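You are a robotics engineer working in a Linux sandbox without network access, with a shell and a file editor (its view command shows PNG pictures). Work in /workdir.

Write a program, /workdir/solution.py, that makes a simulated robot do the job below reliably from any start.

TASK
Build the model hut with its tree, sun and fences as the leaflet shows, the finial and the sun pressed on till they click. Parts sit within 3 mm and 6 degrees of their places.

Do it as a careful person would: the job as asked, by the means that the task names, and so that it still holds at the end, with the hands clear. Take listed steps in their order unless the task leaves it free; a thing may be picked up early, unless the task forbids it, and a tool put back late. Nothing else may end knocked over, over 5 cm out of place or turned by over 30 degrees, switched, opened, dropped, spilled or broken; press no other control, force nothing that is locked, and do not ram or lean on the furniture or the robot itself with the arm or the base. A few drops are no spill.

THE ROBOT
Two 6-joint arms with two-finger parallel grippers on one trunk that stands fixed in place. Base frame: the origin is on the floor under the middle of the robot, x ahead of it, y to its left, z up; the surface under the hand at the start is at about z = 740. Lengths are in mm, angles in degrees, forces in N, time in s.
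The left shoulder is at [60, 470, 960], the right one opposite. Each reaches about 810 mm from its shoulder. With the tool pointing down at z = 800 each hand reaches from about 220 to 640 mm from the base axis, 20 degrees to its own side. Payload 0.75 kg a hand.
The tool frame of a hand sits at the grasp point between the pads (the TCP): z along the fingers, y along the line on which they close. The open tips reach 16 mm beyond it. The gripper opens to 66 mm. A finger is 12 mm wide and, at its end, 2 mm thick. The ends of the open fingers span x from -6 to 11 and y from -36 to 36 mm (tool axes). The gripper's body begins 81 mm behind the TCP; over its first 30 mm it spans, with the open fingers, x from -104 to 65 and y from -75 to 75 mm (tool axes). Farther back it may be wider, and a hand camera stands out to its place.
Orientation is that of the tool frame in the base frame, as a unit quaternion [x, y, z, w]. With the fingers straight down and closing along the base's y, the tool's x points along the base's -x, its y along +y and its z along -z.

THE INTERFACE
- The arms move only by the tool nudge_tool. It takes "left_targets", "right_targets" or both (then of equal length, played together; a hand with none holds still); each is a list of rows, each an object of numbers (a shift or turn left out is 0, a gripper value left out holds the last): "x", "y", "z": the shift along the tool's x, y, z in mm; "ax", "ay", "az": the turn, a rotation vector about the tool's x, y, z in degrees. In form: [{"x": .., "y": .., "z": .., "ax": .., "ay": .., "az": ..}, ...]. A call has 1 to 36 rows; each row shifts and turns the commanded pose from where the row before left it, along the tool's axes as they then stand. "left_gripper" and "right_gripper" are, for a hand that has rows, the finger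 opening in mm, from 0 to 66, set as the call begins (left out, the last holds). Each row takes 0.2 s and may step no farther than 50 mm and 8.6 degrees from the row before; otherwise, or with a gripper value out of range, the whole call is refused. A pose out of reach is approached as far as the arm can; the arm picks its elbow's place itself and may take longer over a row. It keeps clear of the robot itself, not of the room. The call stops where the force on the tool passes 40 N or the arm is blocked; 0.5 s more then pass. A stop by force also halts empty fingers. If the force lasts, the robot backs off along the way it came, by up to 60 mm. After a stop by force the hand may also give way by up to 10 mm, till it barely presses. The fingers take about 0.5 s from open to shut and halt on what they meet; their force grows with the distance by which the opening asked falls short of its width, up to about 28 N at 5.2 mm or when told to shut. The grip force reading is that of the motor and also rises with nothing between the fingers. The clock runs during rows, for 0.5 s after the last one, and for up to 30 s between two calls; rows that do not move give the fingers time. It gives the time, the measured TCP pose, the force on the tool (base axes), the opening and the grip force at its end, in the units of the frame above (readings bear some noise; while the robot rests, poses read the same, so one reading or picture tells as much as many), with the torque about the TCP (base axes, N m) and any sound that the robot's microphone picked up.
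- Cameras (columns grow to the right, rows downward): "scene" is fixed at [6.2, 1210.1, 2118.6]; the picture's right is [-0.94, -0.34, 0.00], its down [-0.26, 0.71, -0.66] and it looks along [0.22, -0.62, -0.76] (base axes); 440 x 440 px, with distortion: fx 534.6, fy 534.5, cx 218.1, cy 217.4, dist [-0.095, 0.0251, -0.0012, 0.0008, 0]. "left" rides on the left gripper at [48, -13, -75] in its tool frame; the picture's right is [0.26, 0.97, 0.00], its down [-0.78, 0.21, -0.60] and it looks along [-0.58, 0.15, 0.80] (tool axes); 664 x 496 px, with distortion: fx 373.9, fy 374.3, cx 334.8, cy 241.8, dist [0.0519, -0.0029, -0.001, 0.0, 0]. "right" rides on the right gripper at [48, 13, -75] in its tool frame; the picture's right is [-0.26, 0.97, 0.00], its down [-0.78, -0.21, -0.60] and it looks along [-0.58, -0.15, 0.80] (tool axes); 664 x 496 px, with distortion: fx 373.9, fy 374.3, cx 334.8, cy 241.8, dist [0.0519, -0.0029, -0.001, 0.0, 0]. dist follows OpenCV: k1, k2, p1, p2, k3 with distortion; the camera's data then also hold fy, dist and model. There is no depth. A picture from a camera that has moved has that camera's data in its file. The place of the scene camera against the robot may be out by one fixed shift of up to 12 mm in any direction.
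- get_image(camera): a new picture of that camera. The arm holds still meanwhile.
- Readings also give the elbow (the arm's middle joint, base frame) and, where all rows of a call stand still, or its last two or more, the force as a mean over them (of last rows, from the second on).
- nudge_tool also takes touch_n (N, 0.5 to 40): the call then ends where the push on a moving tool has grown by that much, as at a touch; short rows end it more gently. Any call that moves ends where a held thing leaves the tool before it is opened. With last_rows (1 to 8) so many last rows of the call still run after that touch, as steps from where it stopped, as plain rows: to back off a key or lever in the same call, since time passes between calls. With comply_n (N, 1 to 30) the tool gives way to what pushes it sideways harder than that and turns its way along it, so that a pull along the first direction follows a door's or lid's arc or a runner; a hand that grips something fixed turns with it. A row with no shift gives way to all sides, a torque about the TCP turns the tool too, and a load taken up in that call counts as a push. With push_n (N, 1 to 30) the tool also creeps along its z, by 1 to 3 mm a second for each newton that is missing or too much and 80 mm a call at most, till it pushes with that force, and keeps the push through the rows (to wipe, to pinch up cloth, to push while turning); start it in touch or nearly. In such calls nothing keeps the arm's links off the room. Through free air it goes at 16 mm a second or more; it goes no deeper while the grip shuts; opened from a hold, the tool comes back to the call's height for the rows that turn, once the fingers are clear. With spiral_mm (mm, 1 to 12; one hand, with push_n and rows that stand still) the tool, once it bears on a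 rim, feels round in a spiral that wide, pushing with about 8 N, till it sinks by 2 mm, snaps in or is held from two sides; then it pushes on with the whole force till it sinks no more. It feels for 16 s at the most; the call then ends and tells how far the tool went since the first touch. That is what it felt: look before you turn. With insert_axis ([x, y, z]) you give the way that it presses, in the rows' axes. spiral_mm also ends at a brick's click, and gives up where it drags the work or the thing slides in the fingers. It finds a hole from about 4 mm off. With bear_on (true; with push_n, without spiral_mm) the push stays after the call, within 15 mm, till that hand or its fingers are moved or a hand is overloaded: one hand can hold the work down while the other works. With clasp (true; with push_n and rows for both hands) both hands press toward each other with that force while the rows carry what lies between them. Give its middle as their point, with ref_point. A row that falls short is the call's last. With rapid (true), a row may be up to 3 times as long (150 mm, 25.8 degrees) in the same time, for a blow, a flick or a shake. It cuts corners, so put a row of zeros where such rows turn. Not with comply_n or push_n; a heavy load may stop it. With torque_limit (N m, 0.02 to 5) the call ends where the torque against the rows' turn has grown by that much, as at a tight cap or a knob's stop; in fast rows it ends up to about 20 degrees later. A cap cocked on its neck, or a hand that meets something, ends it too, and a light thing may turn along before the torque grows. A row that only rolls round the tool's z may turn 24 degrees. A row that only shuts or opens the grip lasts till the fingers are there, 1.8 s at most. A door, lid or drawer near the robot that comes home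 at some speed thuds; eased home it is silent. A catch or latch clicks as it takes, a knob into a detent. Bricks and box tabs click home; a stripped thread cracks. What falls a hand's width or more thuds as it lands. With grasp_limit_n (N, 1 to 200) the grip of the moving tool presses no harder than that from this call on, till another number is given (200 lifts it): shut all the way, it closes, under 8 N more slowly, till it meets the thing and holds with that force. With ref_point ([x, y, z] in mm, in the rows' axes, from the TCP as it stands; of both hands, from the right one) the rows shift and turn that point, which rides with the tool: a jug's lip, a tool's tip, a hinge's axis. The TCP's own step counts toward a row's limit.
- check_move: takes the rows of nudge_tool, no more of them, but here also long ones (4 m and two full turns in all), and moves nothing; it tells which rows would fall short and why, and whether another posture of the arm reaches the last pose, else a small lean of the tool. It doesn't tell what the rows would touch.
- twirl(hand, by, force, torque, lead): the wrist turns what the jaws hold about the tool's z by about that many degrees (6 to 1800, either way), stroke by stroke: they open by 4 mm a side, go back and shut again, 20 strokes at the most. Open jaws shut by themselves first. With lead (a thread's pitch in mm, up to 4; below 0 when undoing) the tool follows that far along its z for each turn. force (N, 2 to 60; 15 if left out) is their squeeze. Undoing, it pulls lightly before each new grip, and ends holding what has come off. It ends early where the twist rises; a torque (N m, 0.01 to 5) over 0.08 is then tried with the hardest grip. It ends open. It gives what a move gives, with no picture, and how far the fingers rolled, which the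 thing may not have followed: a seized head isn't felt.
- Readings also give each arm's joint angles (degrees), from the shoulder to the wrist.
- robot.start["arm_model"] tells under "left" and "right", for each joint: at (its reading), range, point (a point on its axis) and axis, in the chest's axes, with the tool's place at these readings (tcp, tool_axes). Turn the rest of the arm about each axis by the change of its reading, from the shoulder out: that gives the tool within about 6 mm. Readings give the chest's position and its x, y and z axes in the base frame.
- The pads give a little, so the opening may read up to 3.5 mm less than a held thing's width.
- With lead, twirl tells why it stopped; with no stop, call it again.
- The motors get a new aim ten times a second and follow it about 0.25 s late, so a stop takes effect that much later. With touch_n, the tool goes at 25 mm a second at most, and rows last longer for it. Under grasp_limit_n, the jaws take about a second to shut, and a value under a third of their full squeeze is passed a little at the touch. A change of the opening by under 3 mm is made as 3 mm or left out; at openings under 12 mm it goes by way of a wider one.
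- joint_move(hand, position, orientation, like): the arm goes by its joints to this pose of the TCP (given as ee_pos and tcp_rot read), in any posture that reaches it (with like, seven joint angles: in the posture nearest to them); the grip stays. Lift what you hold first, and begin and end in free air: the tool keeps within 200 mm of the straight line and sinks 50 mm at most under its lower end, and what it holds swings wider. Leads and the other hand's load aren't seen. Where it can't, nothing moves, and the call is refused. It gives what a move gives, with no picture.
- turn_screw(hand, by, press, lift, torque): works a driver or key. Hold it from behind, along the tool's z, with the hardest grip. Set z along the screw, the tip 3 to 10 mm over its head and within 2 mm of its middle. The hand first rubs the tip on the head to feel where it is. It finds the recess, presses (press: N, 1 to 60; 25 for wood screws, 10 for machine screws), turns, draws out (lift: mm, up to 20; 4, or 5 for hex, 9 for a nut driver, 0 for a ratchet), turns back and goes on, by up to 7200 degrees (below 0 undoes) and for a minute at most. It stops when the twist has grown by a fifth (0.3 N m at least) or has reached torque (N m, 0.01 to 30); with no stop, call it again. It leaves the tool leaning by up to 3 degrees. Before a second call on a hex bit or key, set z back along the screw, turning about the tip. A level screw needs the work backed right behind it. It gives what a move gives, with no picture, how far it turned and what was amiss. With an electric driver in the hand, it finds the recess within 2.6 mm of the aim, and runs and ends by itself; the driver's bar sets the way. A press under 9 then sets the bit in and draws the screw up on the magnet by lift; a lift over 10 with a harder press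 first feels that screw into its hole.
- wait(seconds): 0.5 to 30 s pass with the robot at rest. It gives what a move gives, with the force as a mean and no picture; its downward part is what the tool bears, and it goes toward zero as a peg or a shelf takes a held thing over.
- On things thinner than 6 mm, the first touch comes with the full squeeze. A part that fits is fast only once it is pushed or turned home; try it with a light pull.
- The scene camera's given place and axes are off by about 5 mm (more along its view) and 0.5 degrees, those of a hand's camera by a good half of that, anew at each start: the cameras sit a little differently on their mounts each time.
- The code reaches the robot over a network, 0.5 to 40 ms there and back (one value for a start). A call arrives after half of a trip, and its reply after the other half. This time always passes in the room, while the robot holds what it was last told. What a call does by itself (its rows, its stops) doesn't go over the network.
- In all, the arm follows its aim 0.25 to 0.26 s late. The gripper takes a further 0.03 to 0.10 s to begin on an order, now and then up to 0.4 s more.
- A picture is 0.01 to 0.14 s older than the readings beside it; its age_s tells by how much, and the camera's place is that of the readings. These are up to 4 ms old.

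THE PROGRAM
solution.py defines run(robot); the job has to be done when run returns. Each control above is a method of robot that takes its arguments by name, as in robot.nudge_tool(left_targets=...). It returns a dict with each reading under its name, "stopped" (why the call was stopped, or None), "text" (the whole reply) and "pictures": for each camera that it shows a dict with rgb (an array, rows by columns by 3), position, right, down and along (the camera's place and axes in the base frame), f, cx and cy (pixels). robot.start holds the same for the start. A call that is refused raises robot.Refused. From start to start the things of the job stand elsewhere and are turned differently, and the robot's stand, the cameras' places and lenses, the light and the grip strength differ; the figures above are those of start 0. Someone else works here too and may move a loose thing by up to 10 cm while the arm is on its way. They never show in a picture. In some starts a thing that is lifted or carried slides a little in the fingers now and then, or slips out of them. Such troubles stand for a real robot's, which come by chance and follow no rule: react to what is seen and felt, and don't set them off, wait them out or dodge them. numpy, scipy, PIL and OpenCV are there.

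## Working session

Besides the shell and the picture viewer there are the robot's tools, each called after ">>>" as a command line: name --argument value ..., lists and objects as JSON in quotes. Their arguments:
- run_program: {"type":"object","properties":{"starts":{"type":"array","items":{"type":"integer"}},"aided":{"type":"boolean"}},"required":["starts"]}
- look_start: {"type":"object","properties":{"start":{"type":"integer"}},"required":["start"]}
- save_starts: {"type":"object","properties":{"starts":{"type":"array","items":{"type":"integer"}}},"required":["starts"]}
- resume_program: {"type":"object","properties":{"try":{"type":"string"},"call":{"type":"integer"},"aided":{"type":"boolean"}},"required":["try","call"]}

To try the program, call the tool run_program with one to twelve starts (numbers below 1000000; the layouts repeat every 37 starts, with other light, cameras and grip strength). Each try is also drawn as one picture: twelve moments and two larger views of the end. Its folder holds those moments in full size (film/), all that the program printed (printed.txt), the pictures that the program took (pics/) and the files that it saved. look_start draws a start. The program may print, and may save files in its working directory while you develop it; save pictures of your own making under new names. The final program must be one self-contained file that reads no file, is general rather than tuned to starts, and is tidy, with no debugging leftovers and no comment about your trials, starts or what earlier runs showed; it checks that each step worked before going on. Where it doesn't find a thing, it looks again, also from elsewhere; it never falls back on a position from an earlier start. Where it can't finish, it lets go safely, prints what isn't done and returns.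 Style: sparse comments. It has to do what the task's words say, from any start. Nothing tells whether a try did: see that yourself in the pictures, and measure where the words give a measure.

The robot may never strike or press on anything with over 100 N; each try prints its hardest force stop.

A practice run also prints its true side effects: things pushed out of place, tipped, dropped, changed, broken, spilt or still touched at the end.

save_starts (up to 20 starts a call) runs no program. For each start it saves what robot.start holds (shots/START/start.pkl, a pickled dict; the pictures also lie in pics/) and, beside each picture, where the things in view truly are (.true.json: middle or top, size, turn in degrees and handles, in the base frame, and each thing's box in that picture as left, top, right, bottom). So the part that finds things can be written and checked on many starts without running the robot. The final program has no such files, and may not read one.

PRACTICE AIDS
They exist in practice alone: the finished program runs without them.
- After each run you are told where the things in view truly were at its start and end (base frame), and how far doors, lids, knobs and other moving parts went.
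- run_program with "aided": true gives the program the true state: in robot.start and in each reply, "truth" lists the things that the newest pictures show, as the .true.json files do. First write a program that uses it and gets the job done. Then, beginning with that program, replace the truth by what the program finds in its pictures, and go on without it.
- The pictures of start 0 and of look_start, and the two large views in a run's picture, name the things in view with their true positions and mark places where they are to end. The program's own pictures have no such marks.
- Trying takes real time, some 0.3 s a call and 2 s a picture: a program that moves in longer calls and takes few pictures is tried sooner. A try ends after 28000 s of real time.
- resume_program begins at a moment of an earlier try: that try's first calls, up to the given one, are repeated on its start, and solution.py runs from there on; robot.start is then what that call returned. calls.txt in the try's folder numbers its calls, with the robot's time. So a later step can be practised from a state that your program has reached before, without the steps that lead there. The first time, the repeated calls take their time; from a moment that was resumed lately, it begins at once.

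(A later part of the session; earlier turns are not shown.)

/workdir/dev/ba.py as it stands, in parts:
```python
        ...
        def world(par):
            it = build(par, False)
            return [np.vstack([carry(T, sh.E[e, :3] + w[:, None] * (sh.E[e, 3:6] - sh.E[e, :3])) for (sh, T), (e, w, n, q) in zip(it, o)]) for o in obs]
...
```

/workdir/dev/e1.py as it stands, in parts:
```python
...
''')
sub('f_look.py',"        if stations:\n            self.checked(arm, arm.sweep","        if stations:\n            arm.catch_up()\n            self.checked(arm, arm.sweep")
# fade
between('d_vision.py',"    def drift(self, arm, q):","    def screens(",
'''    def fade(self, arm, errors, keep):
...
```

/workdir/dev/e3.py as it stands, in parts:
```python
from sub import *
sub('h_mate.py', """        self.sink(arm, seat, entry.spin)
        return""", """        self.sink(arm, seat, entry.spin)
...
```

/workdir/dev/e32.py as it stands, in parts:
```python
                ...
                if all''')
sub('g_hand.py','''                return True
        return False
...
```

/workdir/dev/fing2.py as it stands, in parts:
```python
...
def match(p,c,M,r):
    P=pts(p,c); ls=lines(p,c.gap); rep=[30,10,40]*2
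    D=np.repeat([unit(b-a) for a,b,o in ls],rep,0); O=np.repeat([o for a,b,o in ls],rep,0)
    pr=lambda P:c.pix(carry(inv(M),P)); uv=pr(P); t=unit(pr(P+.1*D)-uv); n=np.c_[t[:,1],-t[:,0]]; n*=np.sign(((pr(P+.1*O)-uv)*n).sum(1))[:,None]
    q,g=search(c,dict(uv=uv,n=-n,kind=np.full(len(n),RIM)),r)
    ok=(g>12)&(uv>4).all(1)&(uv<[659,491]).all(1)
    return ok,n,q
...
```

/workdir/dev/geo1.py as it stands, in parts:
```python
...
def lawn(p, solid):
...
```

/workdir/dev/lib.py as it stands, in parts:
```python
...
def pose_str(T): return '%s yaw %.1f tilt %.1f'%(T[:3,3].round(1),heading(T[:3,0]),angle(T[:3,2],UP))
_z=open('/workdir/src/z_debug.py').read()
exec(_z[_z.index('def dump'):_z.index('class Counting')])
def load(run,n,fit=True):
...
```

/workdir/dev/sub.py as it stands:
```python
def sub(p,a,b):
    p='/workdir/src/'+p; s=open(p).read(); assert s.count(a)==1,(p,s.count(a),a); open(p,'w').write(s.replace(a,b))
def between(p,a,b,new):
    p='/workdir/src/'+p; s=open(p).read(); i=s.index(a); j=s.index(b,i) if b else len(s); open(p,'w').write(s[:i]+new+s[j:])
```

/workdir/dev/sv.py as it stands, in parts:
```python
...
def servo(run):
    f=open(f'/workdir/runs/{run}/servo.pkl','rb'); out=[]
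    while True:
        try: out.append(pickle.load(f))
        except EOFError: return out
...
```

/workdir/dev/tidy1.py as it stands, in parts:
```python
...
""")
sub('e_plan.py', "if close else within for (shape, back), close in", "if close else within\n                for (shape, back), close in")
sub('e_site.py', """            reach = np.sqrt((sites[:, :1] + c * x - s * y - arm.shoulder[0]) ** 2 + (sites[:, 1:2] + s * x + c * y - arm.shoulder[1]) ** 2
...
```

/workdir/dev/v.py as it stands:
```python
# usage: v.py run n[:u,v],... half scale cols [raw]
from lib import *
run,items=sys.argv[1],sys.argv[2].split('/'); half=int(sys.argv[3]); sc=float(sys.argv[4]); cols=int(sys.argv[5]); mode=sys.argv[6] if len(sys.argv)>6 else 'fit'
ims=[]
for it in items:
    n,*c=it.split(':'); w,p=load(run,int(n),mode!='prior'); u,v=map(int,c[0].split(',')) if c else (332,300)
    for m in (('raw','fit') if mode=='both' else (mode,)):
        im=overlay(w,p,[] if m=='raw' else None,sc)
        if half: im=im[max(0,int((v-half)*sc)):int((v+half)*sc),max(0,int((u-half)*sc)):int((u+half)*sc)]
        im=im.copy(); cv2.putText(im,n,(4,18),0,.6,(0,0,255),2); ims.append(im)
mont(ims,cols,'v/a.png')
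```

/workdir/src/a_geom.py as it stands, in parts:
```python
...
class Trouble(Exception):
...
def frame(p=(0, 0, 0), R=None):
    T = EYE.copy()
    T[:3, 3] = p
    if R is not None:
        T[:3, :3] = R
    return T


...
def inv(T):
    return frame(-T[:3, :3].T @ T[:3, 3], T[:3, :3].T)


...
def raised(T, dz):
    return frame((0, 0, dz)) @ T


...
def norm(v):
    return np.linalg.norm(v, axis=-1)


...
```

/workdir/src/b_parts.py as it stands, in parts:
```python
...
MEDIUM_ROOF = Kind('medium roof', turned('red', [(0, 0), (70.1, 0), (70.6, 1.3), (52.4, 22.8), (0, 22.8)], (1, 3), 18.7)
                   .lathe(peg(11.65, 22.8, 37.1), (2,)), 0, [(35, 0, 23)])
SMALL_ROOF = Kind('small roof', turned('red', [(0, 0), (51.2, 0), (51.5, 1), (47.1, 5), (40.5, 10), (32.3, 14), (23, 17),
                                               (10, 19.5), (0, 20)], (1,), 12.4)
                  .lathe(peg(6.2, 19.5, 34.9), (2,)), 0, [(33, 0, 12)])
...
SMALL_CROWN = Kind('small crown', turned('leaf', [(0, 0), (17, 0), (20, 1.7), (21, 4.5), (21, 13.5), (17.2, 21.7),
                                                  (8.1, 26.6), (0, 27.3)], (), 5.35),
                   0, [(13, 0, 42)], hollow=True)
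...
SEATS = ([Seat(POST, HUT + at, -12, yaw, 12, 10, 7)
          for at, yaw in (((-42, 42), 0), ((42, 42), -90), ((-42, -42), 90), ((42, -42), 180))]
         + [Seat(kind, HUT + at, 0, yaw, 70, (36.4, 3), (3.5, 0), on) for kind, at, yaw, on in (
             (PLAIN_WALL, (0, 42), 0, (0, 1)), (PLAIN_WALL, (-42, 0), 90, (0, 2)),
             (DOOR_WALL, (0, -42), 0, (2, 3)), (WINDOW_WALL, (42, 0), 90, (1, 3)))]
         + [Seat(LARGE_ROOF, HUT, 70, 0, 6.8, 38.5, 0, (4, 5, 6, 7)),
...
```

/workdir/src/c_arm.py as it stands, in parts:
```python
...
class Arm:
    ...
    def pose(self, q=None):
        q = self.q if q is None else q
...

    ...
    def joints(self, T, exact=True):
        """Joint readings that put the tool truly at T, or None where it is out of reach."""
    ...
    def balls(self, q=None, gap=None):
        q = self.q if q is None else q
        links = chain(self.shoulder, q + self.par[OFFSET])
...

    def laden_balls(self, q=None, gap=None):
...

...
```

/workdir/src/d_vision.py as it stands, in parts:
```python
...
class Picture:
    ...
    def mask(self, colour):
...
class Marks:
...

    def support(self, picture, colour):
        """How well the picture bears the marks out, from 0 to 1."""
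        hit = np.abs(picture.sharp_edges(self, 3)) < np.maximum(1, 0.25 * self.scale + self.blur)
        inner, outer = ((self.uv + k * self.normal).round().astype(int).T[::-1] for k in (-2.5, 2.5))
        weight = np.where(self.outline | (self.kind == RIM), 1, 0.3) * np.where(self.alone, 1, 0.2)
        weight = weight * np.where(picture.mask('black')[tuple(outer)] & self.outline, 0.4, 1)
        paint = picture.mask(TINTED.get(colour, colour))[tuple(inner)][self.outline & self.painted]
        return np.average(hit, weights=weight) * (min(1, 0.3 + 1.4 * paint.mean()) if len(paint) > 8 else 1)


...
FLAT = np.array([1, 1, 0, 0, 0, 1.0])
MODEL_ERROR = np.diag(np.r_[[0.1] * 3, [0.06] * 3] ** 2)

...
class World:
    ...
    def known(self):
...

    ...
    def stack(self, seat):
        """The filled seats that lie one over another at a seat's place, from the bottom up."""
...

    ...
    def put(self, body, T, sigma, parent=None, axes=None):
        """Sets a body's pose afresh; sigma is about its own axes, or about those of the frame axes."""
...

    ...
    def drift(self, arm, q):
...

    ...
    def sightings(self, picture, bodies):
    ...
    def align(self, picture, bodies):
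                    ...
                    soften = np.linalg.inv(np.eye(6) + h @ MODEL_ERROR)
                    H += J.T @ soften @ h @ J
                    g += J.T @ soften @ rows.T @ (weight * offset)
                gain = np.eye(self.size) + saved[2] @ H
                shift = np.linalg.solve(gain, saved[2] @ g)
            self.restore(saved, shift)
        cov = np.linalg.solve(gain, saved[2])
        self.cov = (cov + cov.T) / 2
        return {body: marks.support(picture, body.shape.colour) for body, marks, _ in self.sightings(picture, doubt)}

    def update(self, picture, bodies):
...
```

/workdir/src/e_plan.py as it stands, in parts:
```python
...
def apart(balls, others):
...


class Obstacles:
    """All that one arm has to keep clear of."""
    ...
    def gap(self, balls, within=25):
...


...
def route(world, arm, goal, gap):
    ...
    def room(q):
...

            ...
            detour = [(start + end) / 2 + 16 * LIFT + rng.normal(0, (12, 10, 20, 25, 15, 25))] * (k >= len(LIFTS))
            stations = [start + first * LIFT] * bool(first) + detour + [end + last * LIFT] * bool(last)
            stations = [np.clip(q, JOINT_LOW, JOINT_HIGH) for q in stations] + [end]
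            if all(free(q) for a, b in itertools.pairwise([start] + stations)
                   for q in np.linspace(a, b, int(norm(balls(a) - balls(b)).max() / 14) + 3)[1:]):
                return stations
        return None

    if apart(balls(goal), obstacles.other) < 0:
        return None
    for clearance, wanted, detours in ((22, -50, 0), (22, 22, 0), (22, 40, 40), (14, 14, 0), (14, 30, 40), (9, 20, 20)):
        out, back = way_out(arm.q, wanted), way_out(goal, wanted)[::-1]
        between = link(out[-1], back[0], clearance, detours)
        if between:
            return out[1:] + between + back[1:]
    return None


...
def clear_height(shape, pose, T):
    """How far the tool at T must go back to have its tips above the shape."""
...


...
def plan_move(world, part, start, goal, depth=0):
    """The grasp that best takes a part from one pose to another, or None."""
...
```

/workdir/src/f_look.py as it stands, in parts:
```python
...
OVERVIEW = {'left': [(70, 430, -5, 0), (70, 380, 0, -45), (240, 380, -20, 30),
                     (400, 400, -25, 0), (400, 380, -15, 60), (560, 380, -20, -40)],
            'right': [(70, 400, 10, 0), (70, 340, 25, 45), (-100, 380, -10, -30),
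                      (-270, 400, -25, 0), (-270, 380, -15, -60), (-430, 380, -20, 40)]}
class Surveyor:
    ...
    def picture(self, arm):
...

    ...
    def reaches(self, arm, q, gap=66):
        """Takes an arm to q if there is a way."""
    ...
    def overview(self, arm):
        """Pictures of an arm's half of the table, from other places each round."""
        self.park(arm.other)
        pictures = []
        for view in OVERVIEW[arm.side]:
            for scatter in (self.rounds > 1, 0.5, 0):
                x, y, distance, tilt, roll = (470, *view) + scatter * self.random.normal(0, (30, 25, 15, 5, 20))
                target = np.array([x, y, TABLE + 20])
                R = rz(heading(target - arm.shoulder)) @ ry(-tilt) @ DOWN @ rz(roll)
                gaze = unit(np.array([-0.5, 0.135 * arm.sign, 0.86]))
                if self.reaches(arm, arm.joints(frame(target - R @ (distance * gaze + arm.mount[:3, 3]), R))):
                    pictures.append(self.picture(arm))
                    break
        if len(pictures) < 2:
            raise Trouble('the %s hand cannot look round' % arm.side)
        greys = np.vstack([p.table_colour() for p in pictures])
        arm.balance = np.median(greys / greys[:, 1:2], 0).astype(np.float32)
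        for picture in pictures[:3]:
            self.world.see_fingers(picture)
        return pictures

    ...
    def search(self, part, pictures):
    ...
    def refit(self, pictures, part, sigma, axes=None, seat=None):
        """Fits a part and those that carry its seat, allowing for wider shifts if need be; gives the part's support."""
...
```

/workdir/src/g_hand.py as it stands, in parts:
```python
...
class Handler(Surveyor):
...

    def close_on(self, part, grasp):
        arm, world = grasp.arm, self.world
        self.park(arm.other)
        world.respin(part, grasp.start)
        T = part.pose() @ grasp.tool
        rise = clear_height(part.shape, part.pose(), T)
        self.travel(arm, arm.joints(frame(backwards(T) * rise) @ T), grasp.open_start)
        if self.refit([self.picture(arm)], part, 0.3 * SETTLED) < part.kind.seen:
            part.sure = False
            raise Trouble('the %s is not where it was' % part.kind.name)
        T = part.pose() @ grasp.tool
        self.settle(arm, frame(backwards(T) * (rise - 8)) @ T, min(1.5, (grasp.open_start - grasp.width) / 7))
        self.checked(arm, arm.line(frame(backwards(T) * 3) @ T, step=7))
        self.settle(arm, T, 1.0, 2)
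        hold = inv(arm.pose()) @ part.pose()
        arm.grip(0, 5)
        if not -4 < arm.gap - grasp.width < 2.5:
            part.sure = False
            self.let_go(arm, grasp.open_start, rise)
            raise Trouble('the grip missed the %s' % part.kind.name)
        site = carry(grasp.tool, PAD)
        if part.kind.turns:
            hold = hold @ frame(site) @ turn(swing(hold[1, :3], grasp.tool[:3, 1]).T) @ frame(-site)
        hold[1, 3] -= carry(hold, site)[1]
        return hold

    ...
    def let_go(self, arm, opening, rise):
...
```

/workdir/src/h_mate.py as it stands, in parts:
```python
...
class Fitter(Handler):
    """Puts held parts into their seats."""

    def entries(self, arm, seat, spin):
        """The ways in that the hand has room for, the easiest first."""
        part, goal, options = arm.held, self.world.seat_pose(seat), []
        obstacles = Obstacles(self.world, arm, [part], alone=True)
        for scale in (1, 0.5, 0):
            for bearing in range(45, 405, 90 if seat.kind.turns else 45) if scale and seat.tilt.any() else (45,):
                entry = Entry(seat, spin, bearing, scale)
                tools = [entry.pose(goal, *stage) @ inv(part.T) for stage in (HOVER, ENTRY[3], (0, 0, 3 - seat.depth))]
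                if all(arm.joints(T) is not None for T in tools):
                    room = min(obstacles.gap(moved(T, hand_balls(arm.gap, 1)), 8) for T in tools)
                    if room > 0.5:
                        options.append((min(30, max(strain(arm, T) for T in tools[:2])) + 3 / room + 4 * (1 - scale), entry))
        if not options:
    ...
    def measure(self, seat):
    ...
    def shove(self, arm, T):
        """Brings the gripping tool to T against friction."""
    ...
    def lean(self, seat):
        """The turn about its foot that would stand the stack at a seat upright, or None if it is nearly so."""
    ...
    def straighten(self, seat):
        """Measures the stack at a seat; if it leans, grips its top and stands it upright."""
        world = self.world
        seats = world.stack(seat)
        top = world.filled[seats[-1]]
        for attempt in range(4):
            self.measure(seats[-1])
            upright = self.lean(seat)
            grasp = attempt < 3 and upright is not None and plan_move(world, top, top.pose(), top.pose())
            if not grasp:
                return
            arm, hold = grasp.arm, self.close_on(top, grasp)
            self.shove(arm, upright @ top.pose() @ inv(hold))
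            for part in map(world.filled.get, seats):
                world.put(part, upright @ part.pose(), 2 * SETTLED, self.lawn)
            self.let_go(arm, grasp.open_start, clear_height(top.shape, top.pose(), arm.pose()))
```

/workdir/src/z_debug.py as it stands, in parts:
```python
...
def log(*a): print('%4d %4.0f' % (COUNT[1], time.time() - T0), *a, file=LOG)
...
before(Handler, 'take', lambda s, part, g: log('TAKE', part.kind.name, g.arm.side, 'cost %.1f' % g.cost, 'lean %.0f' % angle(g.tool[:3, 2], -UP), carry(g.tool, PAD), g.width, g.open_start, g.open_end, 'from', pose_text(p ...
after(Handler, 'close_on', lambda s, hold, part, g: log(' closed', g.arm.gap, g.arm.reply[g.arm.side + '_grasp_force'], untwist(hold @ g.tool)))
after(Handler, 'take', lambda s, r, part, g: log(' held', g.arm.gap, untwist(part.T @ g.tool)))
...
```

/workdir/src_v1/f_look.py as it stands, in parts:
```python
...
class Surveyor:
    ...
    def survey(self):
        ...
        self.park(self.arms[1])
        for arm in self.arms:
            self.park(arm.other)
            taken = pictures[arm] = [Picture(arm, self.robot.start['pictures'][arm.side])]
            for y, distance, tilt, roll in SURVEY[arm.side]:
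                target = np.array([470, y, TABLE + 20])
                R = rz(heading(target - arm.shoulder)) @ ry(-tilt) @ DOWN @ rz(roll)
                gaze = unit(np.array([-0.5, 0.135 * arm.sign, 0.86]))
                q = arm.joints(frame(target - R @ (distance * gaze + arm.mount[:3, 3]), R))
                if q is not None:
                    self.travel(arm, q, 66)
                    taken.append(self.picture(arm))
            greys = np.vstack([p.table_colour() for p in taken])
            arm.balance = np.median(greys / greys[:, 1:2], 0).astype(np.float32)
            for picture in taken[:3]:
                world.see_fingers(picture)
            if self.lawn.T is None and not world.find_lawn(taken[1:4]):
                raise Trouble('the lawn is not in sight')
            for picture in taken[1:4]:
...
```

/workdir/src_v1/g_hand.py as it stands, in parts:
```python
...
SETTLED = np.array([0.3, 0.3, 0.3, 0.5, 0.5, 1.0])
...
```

View /workdir/runs/040_start45/film.png

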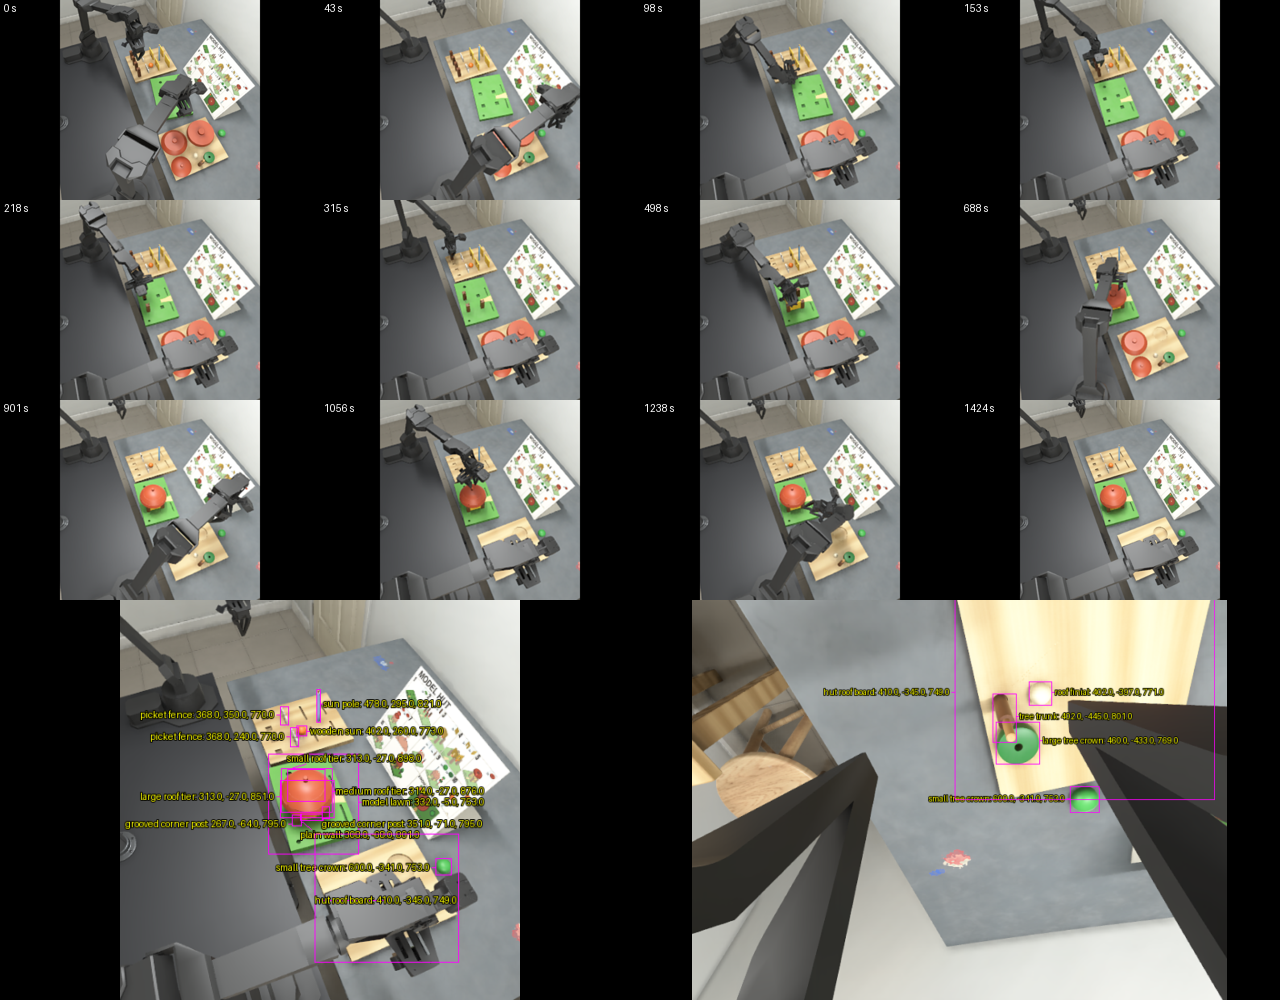

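```bash
cd /workdir; grep -E "pic (11[6-8]|13[0-5]|14[7-9]|15[3-5]) " runs/040_start45/log.txt | cut -c1-200; python dev/v.py 040_start45 118/135/149/153/154/155 330 0.7 3 both
```

```text
 447  761    pic 116 r law:89 tra:100 tra:100
 449  765    pic 117 r law:96 tra:100
 449  765    pic 116 r law:88 tra:100 tra:100 sr:70 lr:93 mr:73
 449  766    pic 117 r law:97 tra:100 sr:78 pos:82 pos:45 pw:84 lr:93 mr:84
 449  766    pic 116 r law:88 tra:100 tra:100 sr:72 lr:92 mr:73
 449  766    pic 117 r law:97 tra:100 sr:82 pos:82 pos:45 pw:84 lr:93 mr:84
 449  767    pic 116 r law:88 tra:100 tra:100 sr:71 lr:92 mr:71
 449  767    pic 117 r law:97 tra:100 sr:82 pos:82 pos:45 pw:84 lr:93 mr:84
 452  776    pic 118 l law:92 tra:100 sr:50
 452  776    pic 118 l law:92 tra:100 sr:48
 452  776    pic 118 l law:92 tra:100 sr:34
 478  824    pic 130 r law:93 tra:100 tra:100
 480  828    pic 131 r law:97 tra:100
 482  832    pic 132 r law:90 tra:100
 484  838    pic 133 r law:96 tra:96 tra:95
 486  842    pic 134 r law:95 tra:100 tra:100
 486  842    pic 133 r law:97 tra:96 tra:95 sr:79 lr:97 mr:65
 486  843    pic 134 r law:95 tra:100 tra:100 sr:50 lr:93 mr:73
 486  843    pic 133 r law:97 tra:96 tra:95 sr:80 lr:97 mr:62
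 486  843    pic 134 r law:95 tra:100 tra:100 sr:66 lr:93 mr:77
 486  844    pic 133 r law:97 tra:95 tra:95 sr:47 lr:97 mr:77
 486  844    pic 134 r law:95 tra:100 tra:100 sr:65 lr:93 mr:74
 489  852    pic 135 l law:93 tra:100 sr:53
 489  852    pic 135 l law:95 tra:100 sr:39
 489  853    pic 135 l law:95 tra:100 sr:19
 515  898    pic 147 r law:86 tra:80
 517  901    pic 148 r law:94 tra:100 tra:100
 519  905    pic 149 r law:98 tra:93 tra:97
 528  941    pic 153 r law:96 tra:99 tra:100
 530  944    pic 154 r law:95 tra:100 tra:97
 530  945    pic 153 r law:97 tra:99 tra:96 sr:23 lr:87 mr:41
 530  945    pic 154 r law:96 tra:100 tra:100 sr:13 lr:86 mr:43
 530  945    pic 153 r law:97 tra:99 tra:100 sr:67 lr:91 mr:51
 530  946    pic 154 r law:96 tra:100 tra:97 sr:63 pos:31 lr:94 mr:73
 530  946    pic 153 r law:98 tra:99 tra:100 sr:44 lr:89 mr:50
 530  947    pic 154 r law:96 tra:100 tra:100 sr:68 pos:31 lr:90 mr:23
 533  954    pic 155 l law:93 tra:100 sr:52
 533  955    pic 155 l law:92 tra:100 sr:50
 533  955    pic 155 l law:92 tra:100 sr:37
```

View /workdir/v/a.png

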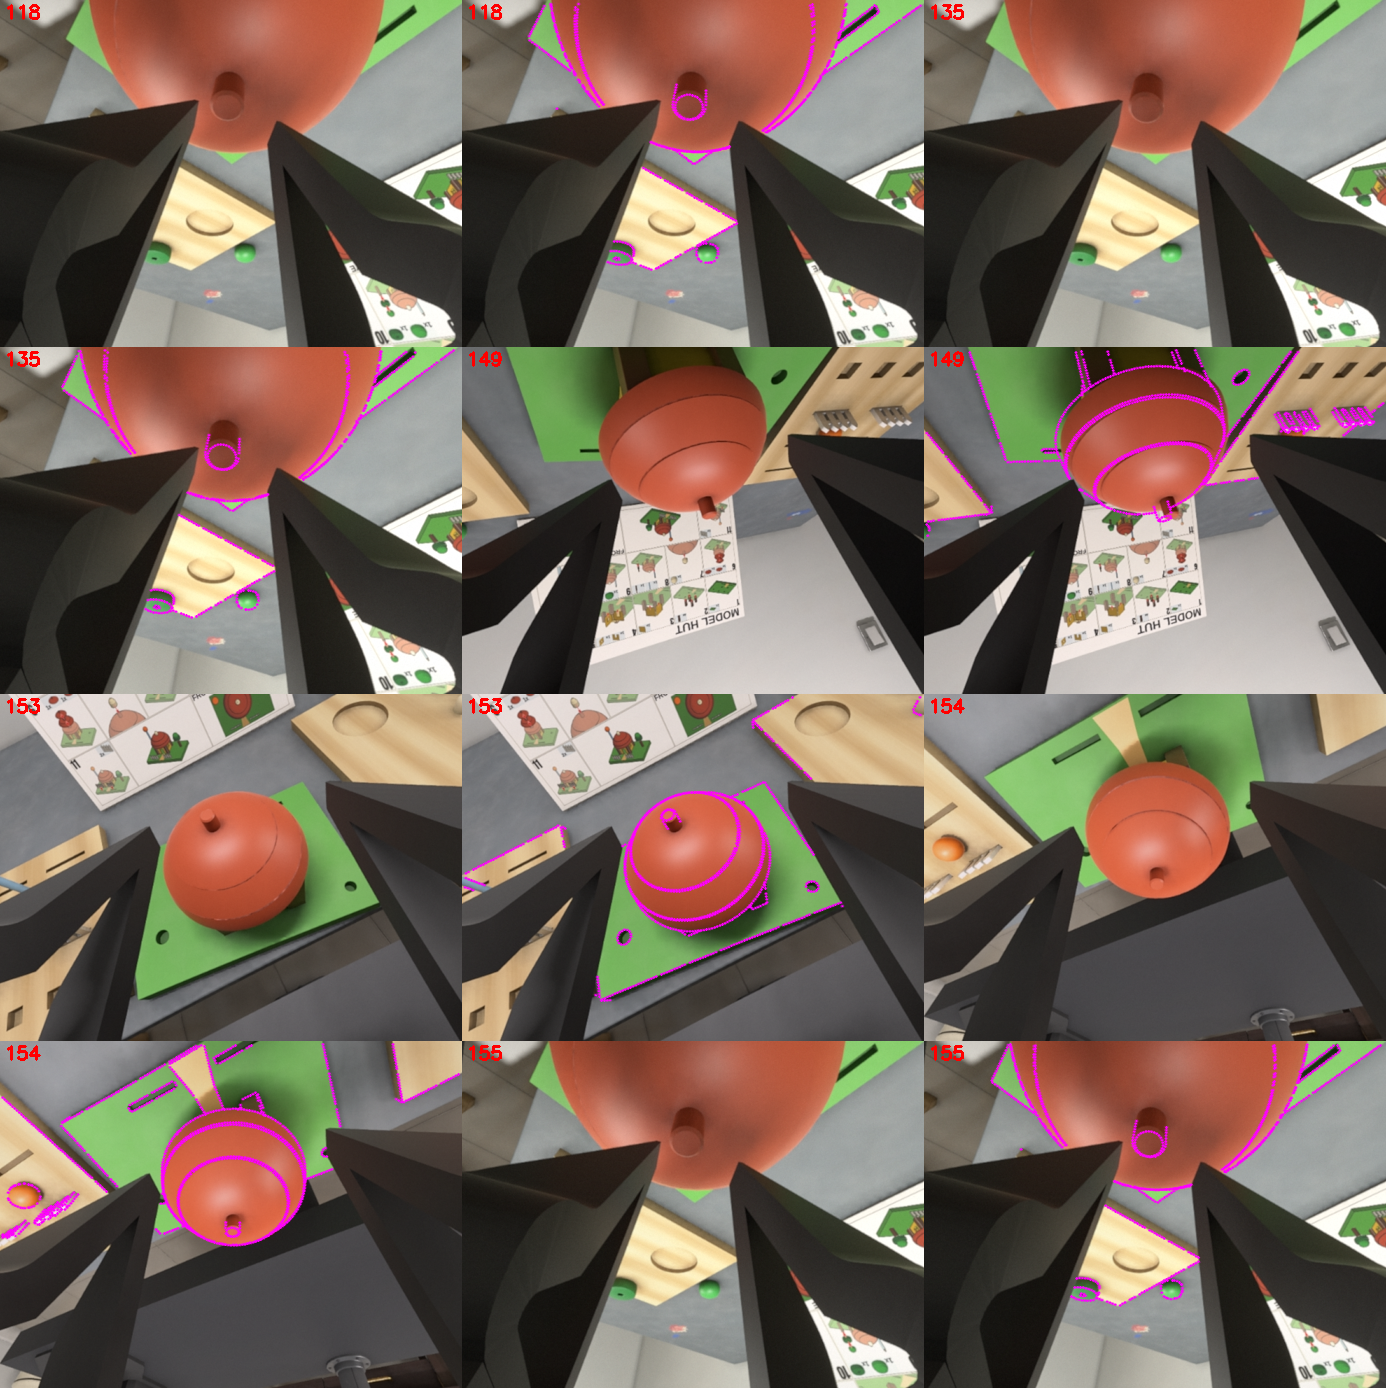

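```bash
cd /workdir; grep -E "pic (17[0-5]|19[2-7]|219|220) .*lr" runs/040_start45/log.txt | cut -c1-200 | awk '{k=$4; last[k]=$0} END{for(k in last) print last[k]}' | sort -n; cat dev/v.py; cat > dev/st.py <<'EOF'
from lib import *
run=sys.argv[1]
for n in map(int,sys.argv[2:]):
    out=[]
    for dx in (-3,0,3):
        w,p=load(run,n,False); w.drift(p.arm,p.q); lr=w.filled[SEATS[8]]
        w.put(lr,w.lawn.pose()@frame((dx,0,0.3))@SEATS[8].T,np.array([2,2,0.2,0.2,0.2,0]),w.lawn)
        r=w.align(p,[*w.boards,lr]); out.append('%s %.2f %.2f'%((inv(SEATS[8].T)@lr.T)[:3,3].round(1),r.get(w.lawn,0),r.get(lr,0)))
    print(n,p.arm.side[0],out)
EOF
cd dev; python st.py 040_start45 116 117 118 130 131 132 133 134 135 147 148 149 153 154 155 167 168 169 176 210 211 212 219 220 221
```

```text
 567 1010    pic 170 r law:97 tra:100 mr:92 pos:100 pos:94 pw:100 lr:91
 567 1010    pic 171 r law:89 tra:93 tra:100 mr:88 pos:97 pos:98 pw:99 lr:91
 571 1021    pic 172 r law:93 tra:100 mr:94 pos:100 pos:96 pw:100 lr:91
 571 1021    pic 173 r law:100 tra:98 tra:99 mr:87 pos:72 pos:95 dw:100 lr:87
 576 1033    pic 174 r law:98 tra:100 tra:100 sr:87 pos:30 pos:95 dw:98 lr:91 mr:91
 576 1033    pic 175 r law:99 tra:96 sr:92 pos:99 pos:99 pw:100 lr:93 mr:82
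 615 1100    pic 192 r law:98 tra:100 mr:91 pos:100 pos:49 pw:100 lr:92
 615 1101    pic 193 r law:97 tra:99 tra:98 mr:92 pos:61 pos:51 pos:63 pw:100 lr:94
 619 1111    pic 194 r law:96 tra:100 tra:100 mr:92 pos:61 pos:50 pos:64 pw:99 lr:92
 619 1112    pic 195 r law:98 tra:100 mr:89 pos:99 pos:92 pw:100 lr:91
 623 1120    pic 196 r law:98 tra:100 sr:87 pos:97 pos:95 pw:100 lr:90 mr:77
 623 1120    pic 197 r law:99 tra:96 tra:98 sr:84 pos:96 pos:98 pw:99 lr:92 mr:85
 674 1229    pic 219 r law:99 tra:99 tra:98 sr:42 pos:100 lr:89 mr:52
 674 1229    pic 220 r law:97 tra:100 tra:100 sr:63 lr:94 mr:61
# usage: v.py run n[:u,v],... half scale cols [raw]
from lib import *
run,items=sys.argv[1],sys.argv[2].split('/'); half=int(sys.argv[3]); sc=float(sys.argv[4]); cols=int(sys.argv[5]); mode=sys.argv[6] if len(sys.argv)>6 else 'fit'
ims=[]
for it in items:
    n,*c=it.split(':'); w,p=load(run,int(n),mode!='prior'); u,v=map(int,c[0].split(',')) if c else (332,300)
    for m in (('raw','fit') if mode=='both' else (mode,)):
        im=overlay(w,p,[] if m=='raw' else None,sc)
        if half: im=im[max(0,int((v-half)*sc)):int((v+half)*sc),max(0,int((u-half)*sc)):int((u+half)*sc)]
        im=im.copy(); cv2.putText(im,n,(4,18),0,.6,(0,0,255),2); ims.append(im)
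mont(ims,cols,'v/a.png')
116 r ['[-1.1 -0.7  0.4] 0.89 0.85', '[-1.  -0.7  0.4] 0.89 0.85', '[-1.  -0.7  0.3] 0.89 0.85']
117 r ['[-1.6 -0.9  0.5] 0.96 0.85', '[-1.5 -0.9  0.4] 0.96 0.85', '[-1.4 -0.9  0.4] 0.96 0.85']
118 l ['[-2.3 -1.5  0.2] 0.92 0.82', '[-2.2 -1.4  0.3] 0.95 0.86', '[-2.  -1.3  0.3] 0.92 0.88']
130 r ['[-1.6 -0.6  0.4] 0.97 0.91', '[-1.5 -0.6  0.4] 0.96 0.91', '[-1.5 -0.6  0.4] 0.95 0.91']
131 r ['[-1.  -0.6  0.3] 0.96 0.86', '[-1.  -0.6  0.3] 0.96 0.86', '[-0.9 -0.6  0.3] 0.97 0.85']
132 r ['[-1.4 -0.1  0.4] 0.89 0.73', '[-1.3 -0.1  0.4] 0.91 0.73', '[-1.3 -0.1  0.4] 0.90 0.73']
133 r ['[-1.5 -0.6  0.4] 0.98 0.91', '[-1.4 -0.6  0.4] 0.98 0.92', '[-1.4 -0.6  0.4] 0.98 0.91']
134 r ['[-1.2 -0.2  0.4] 0.95 0.82', '[-1.2 -0.2  0.4] 0.95 0.82', '[-1.1 -0.2  0.4] 0.95 0.82']
135 l ['[-2.1 -1.1  0.3] 0.95 0.93', '[-1.9 -1.1  0.3] 0.94 0.93', '[-1.8 -1.   0.3] 0.96 0.91']
147 r ['[1.7 0.7 0.3] 0.88 0.91', '[1.8 0.7 0.3] 0.91 0.91', '[1.9 0.7 0.3] 0.89 0.91']
148 r ['[2.1 1.  0.5] 0.96 0.73', '[2.2 1.  0.5] 0.96 0.73', '[2.2 1.  0.5] 0.96 0.73']
149 r ['[2.5 0.5 0.5] 1.00 0.81', '[2.6 0.4 0.4] 1.00 0.83', '[2.6 0.5 0.4] 1.00 0.82']
153 r ['[2.1 0.6 0.4] 0.98 0.91', '[2.2 0.6 0.4] 0.98 0.91', '[2.2 0.6 0.4] 0.98 0.90']
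154 r ['[2.2 1.1 0.4] 0.96 0.80', '[2.3 1.1 0.4] 0.96 0.79', '[2.3 1.1 0.4] 0.96 0.79']
155 l ['[1.7 0.4 0.3] 0.91 0.99', '[1.8 0.5 0.3] 0.93 0.98', '[1.9 0.5 0.3] 0.92 0.98']
167 r ['[2.  0.5 0.4] 0.99 0.89', '[2.  0.5 0.4] 0.99 0.90', '[2.1 0.5 0.4] 0.99 0.89']
168 r ['[2.1 1.1 0.5] 0.99 0.82', '[2.1 1.1 0.5] 0.97 0.81', '[2.2 1.1 0.5] 0.98 0.81']
169 r ['[2.6 0.5 0.5] 0.98 0.84', '[2.7 0.6 0.5] 0.98 0.83', '[2.7 0.6 0.5] 0.98 0.83']
176 l ['[1.4 0.3 0.3] 0.95 0.91', '[1.6 0.4 0.4] 0.92 0.96', '[1.7 0.5 0.4] 0.92 0.96']
210 r ['[-1.7 -1.   0.5] 0.96 0.93', '[-1.6 -1.   0.4] 0.96 0.91', '[-1.6 -1.   0.4] 0.96 0.89']
211 r ['[-1.8 -0.2  0.4] 0.99 0.77', '[-1.7 -0.2  0.4] 0.99 0.76', '[-1.7 -0.2  0.4] 0.99 0.75']
212 r ['[-1.2 -0.5  0.5] 0.88 0.84', '[-1.1 -0.5  0.5] 0.87 0.84', '[-1.  -0.5  0.4] 0.87 0.84']
219 r ['[-1.7 -1.   0.3] 0.98 0.85', '[-1.6 -1.   0.3] 0.98 0.84', '[-1.6 -1.   0.3] 0.98 0.84']
220 r ['[-1.6 -0.5  0.4] 0.97 0.87', '[-1.5 -0.5  0.4] 0.97 0.89', '[-1.5 -0.5  0.4] 0.97 0.88']
221 l ['[-2.2 -1.4  0.3] 0.98 0.87', '[-2.1 -1.3  0.3] 0.99 0.85', '[-2.  -1.3  0.4] 0.96 0.83']
```

```bash
cd /workdir/dev; cat q2.py | head -20; cat > gp.py <<'EOF'
from lib import *
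run,n,a,b=sys.argv[1],int(sys.argv[2]),int(sys.argv[3]),int(sys.argv[4])
w,p=load(run,n,False)
f=open(f'/workdir/runs/{run}/servo.pkl','rb')
while True:
    try: d=pickle.load(f)
    except EOFError: break
    if a<=d['call']<=b:
        arm=w.arms[d['arm']=='right']; ob=Obstacles(w,arm,alone=True)
        g=[ob.gap(arm.balls(q,66),60) for q in [d['q0'],*d['path'],d['q']]]
        print(d['call'],d['arm'],len(d['path']),d['done'],np.array(g).round().astype(int))
EOF
python gp.py 040_start45 135 486 519
```

```text
from lib import *
def state(run,name):
    w=load(run,1,False)[0]; undump(w,pickle.load(open(f'/workdir/runs/{run}/dbg/{name}.state','rb'))); return w
if __name__=='__main__':
  for run,c in (('022_start1',308),('022_start2',366)):
    w=state(run,c)
    for arm in w.arms:
        O=Obstacles(w,arm,[None],floor=TABLE+45); q=arm.joints(frame((300,470*arm.sign,1060),DOWN))
        print(arm.side,arm.q,arm.pose()[:3,3],O.gap(arm.balls()),Obstacles(w,arm,alone=True).gap(arm.balls()),q)
        print([round(O.gap(arm.balls(x)),1) for x in np.linspace(arm.q,q,12)])
        try: print(np.array(route(w,arm,q,66)))
        except Trouble as e: print(e)
487 right 26 True [60 60 60 60 60 60 60 60 60 60 60 60 60 60 60 60 60 60 60 60 60 60 60 60 60 60 60 60]
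488 left 17 True [60 60 60 60 60 60 60 60 60 60 60 60 60 60 60 40 25 30 21]
490 left 4 True [21 24 27 31 34 35]
491 left 9 True [35 35 49 60 60 60 60 60 60 60 60]
493 left 11 True [60 60 60 60 60 60 60 60 60 60 60 60 60]
495 left 8 True [60 60 60 60 60 60 60 60 60 60]
497 left 6 True [60 60 60 60 60 60 60 60]
499 left 9 True [60 60 60 60 60 60 60 60 60 60 60]
501 left 15 True [60 60 60 60 60 60 60 60 60 60 60 60 60 60 60 60 60]
503 left 9 True [60 60 60 60 60 60 60 60 60 60 60]
504 right 14 True [60 60 60 60 60 60 60 60 60 60 60 60 60 60 60 60]
506 right 15 True [ 60  60  60  60  60  60  52  40  28  17  13  16  15   3  -8 -10  -1]
508 right 15 True [-1  5 20 32 37 44 54 60 60 60 60 60 60 60 60 60 60]
510 right 7 True [60 60 60 60 60 60 60 60 60]
512 right 21 True [60 60 60 60 60 60 60 60 60 60 60 60 60 60 60 60 60 60 60 60 60 60 60]
514 right 11 True [60 60 60 60 60 60 60 60 60 60 60 60 60]
516 right 12 True [60 60 60 60 60 56 52 54 60 60 60 60 60 60]
518 right 26 True [60 60 60 60 59 47 37 33 34 37 40 45 49 54 59 60 60 60 60 60 60 60 60 60 60 60 60 60]
```

```bash
cd /workdir; python - <<'EOF'
import glob,re,collections,numpy as np
G=collections.defaultdict(list); T=collections.Counter()
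for run in sorted(glob.glob('runs/0[2-4]*/log.txt')):
    if run.split('/')[1][:3]<'026': continue
    for l in open(run):
        m=re.search(r'GAUGE (.*?) (\d\.\d\d) ',l)
        if m: G[m[1]].append(float(m[2]))
        m=re.search(r'TROUBLE (.*?) \| (.*) pic',l)
        if m: T[m[1]+' | '+m[2]]+=1
for k,v in G.items(): print('%-14s'%k,len(v),np.sort(v)[:8],np.median(v))
for k,v in T.most_common(): print(v,k)
EOF
```

```text
post           184 [0.59 0.64 0.77 0.78 0.82 0.83 0.85 0.86] 0.94
plain wall     91 [0.27 0.77 0.86 0.87 0.87 0.88 0.88 0.9 ] 0.98
door wall      44 [0.89 0.89 0.89 0.9  0.9  0.91 0.91 0.91] 0.93
window wall    44 [0.79 0.84 0.86 0.9  0.91 0.92 0.92 0.93] 0.95
large roof     45 [0.43 0.68 0.68 0.72 0.74 0.74 0.74 0.75] 0.78
medium roof    44 [0.58 0.62 0.74 0.76 0.77 0.77 0.77 0.78] 0.82
small roof     44 [0.59 0.67 0.68 0.76 0.77 0.79 0.8  0.8 ] 0.86
finial         129 [0.81 0.85 0.87 0.88 0.88 0.89 0.89 0.89] 0.96
pole           43 [0.8  0.8  0.84 0.85 0.85 0.86 0.87 0.88] 0.94
trunk          43 [0.88 0.91 0.93 0.93 0.93 0.93 0.94 0.94] 0.96
large crown    43 [0.76 0.77 0.78 0.81 0.81 0.81 0.82 0.86] 0.89
small crown    43 [0.74 0.83 0.83 0.83 0.84 0.85 0.85 0.86] 0.91
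sun            130 [0.91 0.92 0.93 0.93 0.94 0.94 0.94 0.94] 0.99
fence          86 [0.63 0.75 0.78 0.78 0.78 0.79 0.81 0.81] 0.865
12 no room for the hand | entries < mate < fill
8 the fingers missed the sockets | slide_lawn < bring_lawn
8 the sun does not go in | mate < fill
6 the large crown is not where it was | close_on < take < fill
6 the small roof is not where it was | close_on < straighten
4 the medium roof slipped out of the fingers | checked < take < fill
2 the arm was stopped | checked < settle < set_down < put_away < clear_hands
2 the plain wall does not sit right | mate < fill
2 the large roof does not sit right | mate < fill
2 the large crown slipped out of the fingers | checked < take < fill
2 the arm was stopped | checked < reaches < post_observer < lock
1 the plain wall does not go in | mate < fill
1 the arm was stopped | checked < reaches < travel < set_down < put_away < clear_hands
1 no way to take the plain wall | fill
1 the finial is not where it was | close_on < take < fill
1 the finial is not to be seen | fill
1 the lawn is not where it was | slide_lawn < bring_lawn
1 the medium roof slipped out of the fingers | checked < reaches < travel < mate < fill
1 no free way for the left arm | travel < mate < fill
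1 no free way for the left arm | travel < set_down < fill
1 the small crown is not where it was | close_on < take < fill
1 the lawn did not follow the hand | slide_lawn < bring_lawn
1 the large roof slipped out of the fingers | checked < reaches < travel < mate < fill
1 the fence does not sit right | measure < inspect
1 the plain wall does not sit in the fingers as it should | mate < fill
1 the medium roof is not where it was | close_on < take < fill
1 the trunk is not where it was | close_on < take < fill
```

```bash
cd /workdir/dev; cat > /tmp/ed2.py <<'EOF'
from sub import *
sub('d_vision.py', '''    def support(self, picture, colour):
        """How well the picture bears the marks out, from 0 to 1."""
''', '''    def support(self, picture, colour, stacked=False):
        """How well the picture bears the marks out, from 0 to 1; a stacked part may blend into the one below."""
''')
sub('d_vision.py', '''& self.outline, 0.4, 1)
''', '''& self.outline, 0.4, 1)
        weight = weight * np.where(picture.mask(colour)[tuple(outer)] & ~hit & stacked, 0.4, 1)
''')
sub('d_vision.py', '''        return {body: marks.support(picture, body.shape.colour) for body, marks, _ in self.sightings(picture, doubt)}
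''', '''        return {body: marks.support(picture, body.shape.colour, body.parent is self.lawn and body.kind in BLENDING)
                for body, marks, _ in self.sightings(picture, doubt)}
''')
sub('d_vision.py', '''MODEL_ERROR = ''', '''BLENDING = (MEDIUM_ROOF, SMALL_ROOF, SMALL_CROWN)
MODEL_ERROR = ''')
sub('f_look.py', '''            for scatter in (self.rounds > 1, 0.5, 0):
''', '''            for scatter in (self.rounds > 1, 0.5, 0, 1, 1.5, 2):
''')
sub('f_look.py', '''        pictures = []
        for view in OVERVIEW''', '''        pictures, obstacles = [], Obstacles(self.world, arm, [arm.held])
        for view in OVERVIEW''')
sub('f_look.py', '''                if self.reaches(arm, arm.joints(frame(target - R @ (distance * gaze + arm.mount[:3, 3]), R))):
''', '''                q = arm.joints(frame(target - R @ (distance * gaze + arm.mount[:3, 3]), R))
                if q is not None and obstacles.gap(arm.laden_balls(q, 66)) > 22 and self.reaches(arm, q):
''')
sub('e_plan.py', '''    if apart(balls(goal), obstacles.other) < 0:
''', '''    if room(goal) < -2:
''')
sub('g_hand.py', '''    def close_on(self, part, grasp):
''', '''    def close_on(self, part, grasp, below=()):
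''')
sub('g_hand.py', '''        if self.refit([self.picture(arm)], part, 0.3 * SETTLED) < part.kind.seen:
            part.sure = False
            raise Trouble('the %s is not where it was' % part.kind.name)
''', '''        picture = self.picture(arm)
        if all(self.refit([picture], body, 0.3 * SETTLED) < body.kind.seen for body in (part, *below)):
            part.sure = False
            raise Trouble('the %s is not where it was' % part.kind.name)
''')
between('h_mate.py', '''        seats = world.stack(seat)
        top = world.filled[seats[-1]]''', None, '''        seats = world.stack(seat)
        *below, top = map(world.filled.get, seats)
        while True:
            self.measure(seats[-1])
            upright = self.lean(seat)
            grasp = self.shoved.count(top) < 4 and upright is not None and plan_move(world, top, top.pose(), top.pose())
            if not grasp:
                return
            self.shoved.append(top)
            arm, hold = grasp.arm, self.close_on(top, grasp, below)
            self.shove(arm, upright @ top.pose() @ inv(hold))
            for part in (*below, top):
                world.put(part, upright @ part.pose(), 2 * SETTLED, self.lawn)
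            self.let_go(arm, grasp.open_start, clear_height(top.shape, top.pose(), arm.pose()))
''')
sub('h_mate.py', '''    """Puts held parts into their seats."""

''', '''    """Puts held parts into their seats."""

    def __init__(self, robot):
        super().__init__(robot)
        self.shoved = []

''')
sub('z_debug.py', "lambda s, hold, part, g: log(' closed'", "lambda s, hold, part, g, *a: log(' closed'")
EOF
PYTHONPATH=. python /tmp/ed2.py; cat > bl.py <<'EOF'
from lib import *
import re
for run in sys.argv[1:]:
    out=[]
    for l in open(f'/workdir/runs/{run}/log.txt'):
        m=re.search(r'(GAUGE|MEASURE) (medium roof|small roof|small crown) .*pic (\d+)',l)
        if m:
            for n in (int(m[3])-1,int(m[3])):
                w,p=load(run,n,False); F=pickle.load(open(f'/workdir/runs/{run}/dbg/{n:03d}.fit','rb')); p.pose=lambda: F[-2]
                for b,T in zip(w.bodies,F):
                    if T is not None: b.parent,b.T=None,T
                b=[b for b in w.parts if b.kind.name==m[2]][0]; b.sure=True; s=[]
                T0=b.T
                for T in (T0,raised(T0,6),T0@frame((3,0,0))):
                    b.T=T; mk=[mk for bb,mk,_ in w.sightings(p,w.known()) if bb is b]
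                    s.append('%.0f>%.0f'%(100*mk[0].support(p,b.shape.colour),100*mk[0].support(p,b.shape.colour,True)) if mk else '-')
                out.append('%s %d %s'%(m[2][:7],n,' '.join(s)))
    print(run,' | '.join(out))
EOF
python bl.py 040_start45 040_start46 040_start54 040_start66; grep -n "SETTLED =" ../src/*.py
```

```text
040_start45 medium  106 72>79 13>17 50>60 | medium  107 47>63 5>6 12>17 | medium  108 80>89 9>14 12>20 | medium  109 79>83 11>16 29>40 | small r 114 89>90 19>26 39>53 | small r 115 74>88 6>11 19>37 | small r 116 57>74 13>19 11>18 | small r 117 78>85 20>27 31>38 | small r 133 81>90 10>16 21>39 | small r 134 66>83 8>14 10>19 | small r 153 69>84 4>6 18>29 | small r 154 63>81 5>8 5>12 | medium  170 64>77 7>11 22>40 | medium  171 83>84 10>18 19>29 | medium  172 75>78 7>12 18>32 | medium  173 82>92 4>7 22>36 | small r 174 88>94 13>20 12>21 | small r 175 92>96 14>19 10>14 | medium  192 62>72 8>14 11>23 | medium  193 91>91 8>13 16>24 | medium  194 69>77 6>9 24>35 | medium  195 88>91 10>18 10>21 | small r 196 88>93 12>17 10>14 | small r 197 84>87 20>27 16>23 | small r 219 51>70 5>7 17>29 | small r 220 65>82 4>7 5>12
040_start46 medium  96 87>88 16>25 23>33 | medium  97 69>80 5>7 22>30 | medium  98 88>92 7>10 25>36 | medium  99 78>85 13>19 15>23 | medium  101 69>81 8>11 15>23 | medium  102 79>88 10>15 17>28 | small r 107 82>87 16>22 22>30 | small r 108 58>74 13>18 14>21 | small r 109 86>92 11>17 16>31 | small r 110 86>92 18>24 13>18 | small r 112 80>90 13>19 12>19 | small r 113 74>81 11>18 17>33 | small c 148 95>95 17>18 42>50 | small c 149 89>91 21>24 17>21 | small c 188 76>82 18>20 13>18 | small c 189 86>90 37>38 26>33
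040_start54 medium  106 90>91 21>30 27>39 | medium  107 73>85 7>8 20>28 | medium  108 81>89 9>13 22>33 | medium  109 90>92 13>19 27>37 | medium  111 72>82 8>11 15>23 | medium  112 89>94 9>12 22>35 | medium  114 81>89 8>12 14>22 | medium  115 78>86 8>11 16>28 | small r 120 98>99 20>28 19>27 | small r 121 91>96 14>15 16>19 | small c 154 97>99 27>30 48>54 | small c 155 98>98 12>15 7>9 | small c 198 89>89 24>27 25>31 | small c 199 93>95 37>40 30>39
040_start66 medium  95 87>91 18>26 32>46 | medium  96 86>92 14>16 17>22 | small r 101 84>93 13>18 24>34 | small r 102 90>90 12>12 25>29 | small r 103 73>86 12>19 22>41 | small r 104 69>75 7>10 53>57 | small r 106 61>78 9>13 12>19 | small r 107 73>80 12>18 40>47 | small c 156 67>81 31>35 21>30 | small c 157 90>94 17>22 15>22 | small c 158 68>83 44>47 46>60 | small c 159 93>96 27>33 30>38 | small c 161 87>91 38>40 37>42 | small c 162 79>90 22>25 16>21 | small c 210 89>94 26>34 29>37 | small c 211 75>83 30>33 30>34
../src/d_weigh.py:5:SETTLED = np.array([0.3, 0.3, 0.3, 0.5, 0.5, 1.0])
```

```bash
cd /workdir/dev; cat > /tmp/ed3.py <<'EOF'
from sub import *
sub('e_plan.py', '''    if room(goal) < -2:
''', '''    if apart(balls(goal), obstacles.other) < 0:
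''')
EOF
PYTHONPATH=. python /tmp/ed3.py; cat > gp2.py <<'EOF'
# smallest planned gap in free-air sweeps, against the world as known at the next picture
from lib import *
import re
for run in sys.argv[1:]:
    calls=[l.split() for l in open(f'/workdir/runs/{run}/calls.txt')]
    f=open(f'/workdir/runs/{run}/servo.pkl','rb'); D=[]
    while True:
        try: D.append(pickle.load(f))
        except EOFError: break
    piccall=[int(re.match(r'\D*(\d+)',' '.join(c))[1]) for c in calls if 'get_image' in ' '.join(c)]
    out=[]; cache={}
    for d in D:
        if d['lead'] is not None or len(d['path'])<6 or norm(d['path'][-1]-d['q0'])<25: continue
        n=next((k+1 for k,c in enumerate(piccall) if c>d['call']),None)
        if not n: continue
        w,p=load(run,n,False); arm=w.arms[d['arm']=='right']
        if len(w.known())<5: continue
        ob=Obstacles(w,arm,[a.held for a in w.arms],alone=True)
        g=np.array([ob.gap(arm.balls(q,min(arm.gap,66)),40) for q in [d['q0'],*d['path']]])
        if g[1:-1].min()<min(12,g[0]-2,g[-1]-2) or g[-1]<3: out.append('%d%s %s'%(d['call'],d['arm'][0],g.round().astype(int).tolist()))
    print(run,*out,sep='\n   ')
EOF
head -5 ../runs/040_start45/calls.txt; timeout 550 python gp2.py 040_start45 040_start46 040_start66 040_start54
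```

```text
1 0.8 s joint_move
2 3.5 s nudge_tool
3 4.3 s joint_move
4 7.0 s nudge_tool
5 7.0 s get_image
040_start45
   506r [40, 40, 40, 40, 40, 40, 40, 40, 28, 17, 13, 16, 15, 3, -8, -10]
   643r [28, 31, 39, 32, 28, 28, 28, 19, 9, 2, -4]
040_start46
040_start66
040_start54
```

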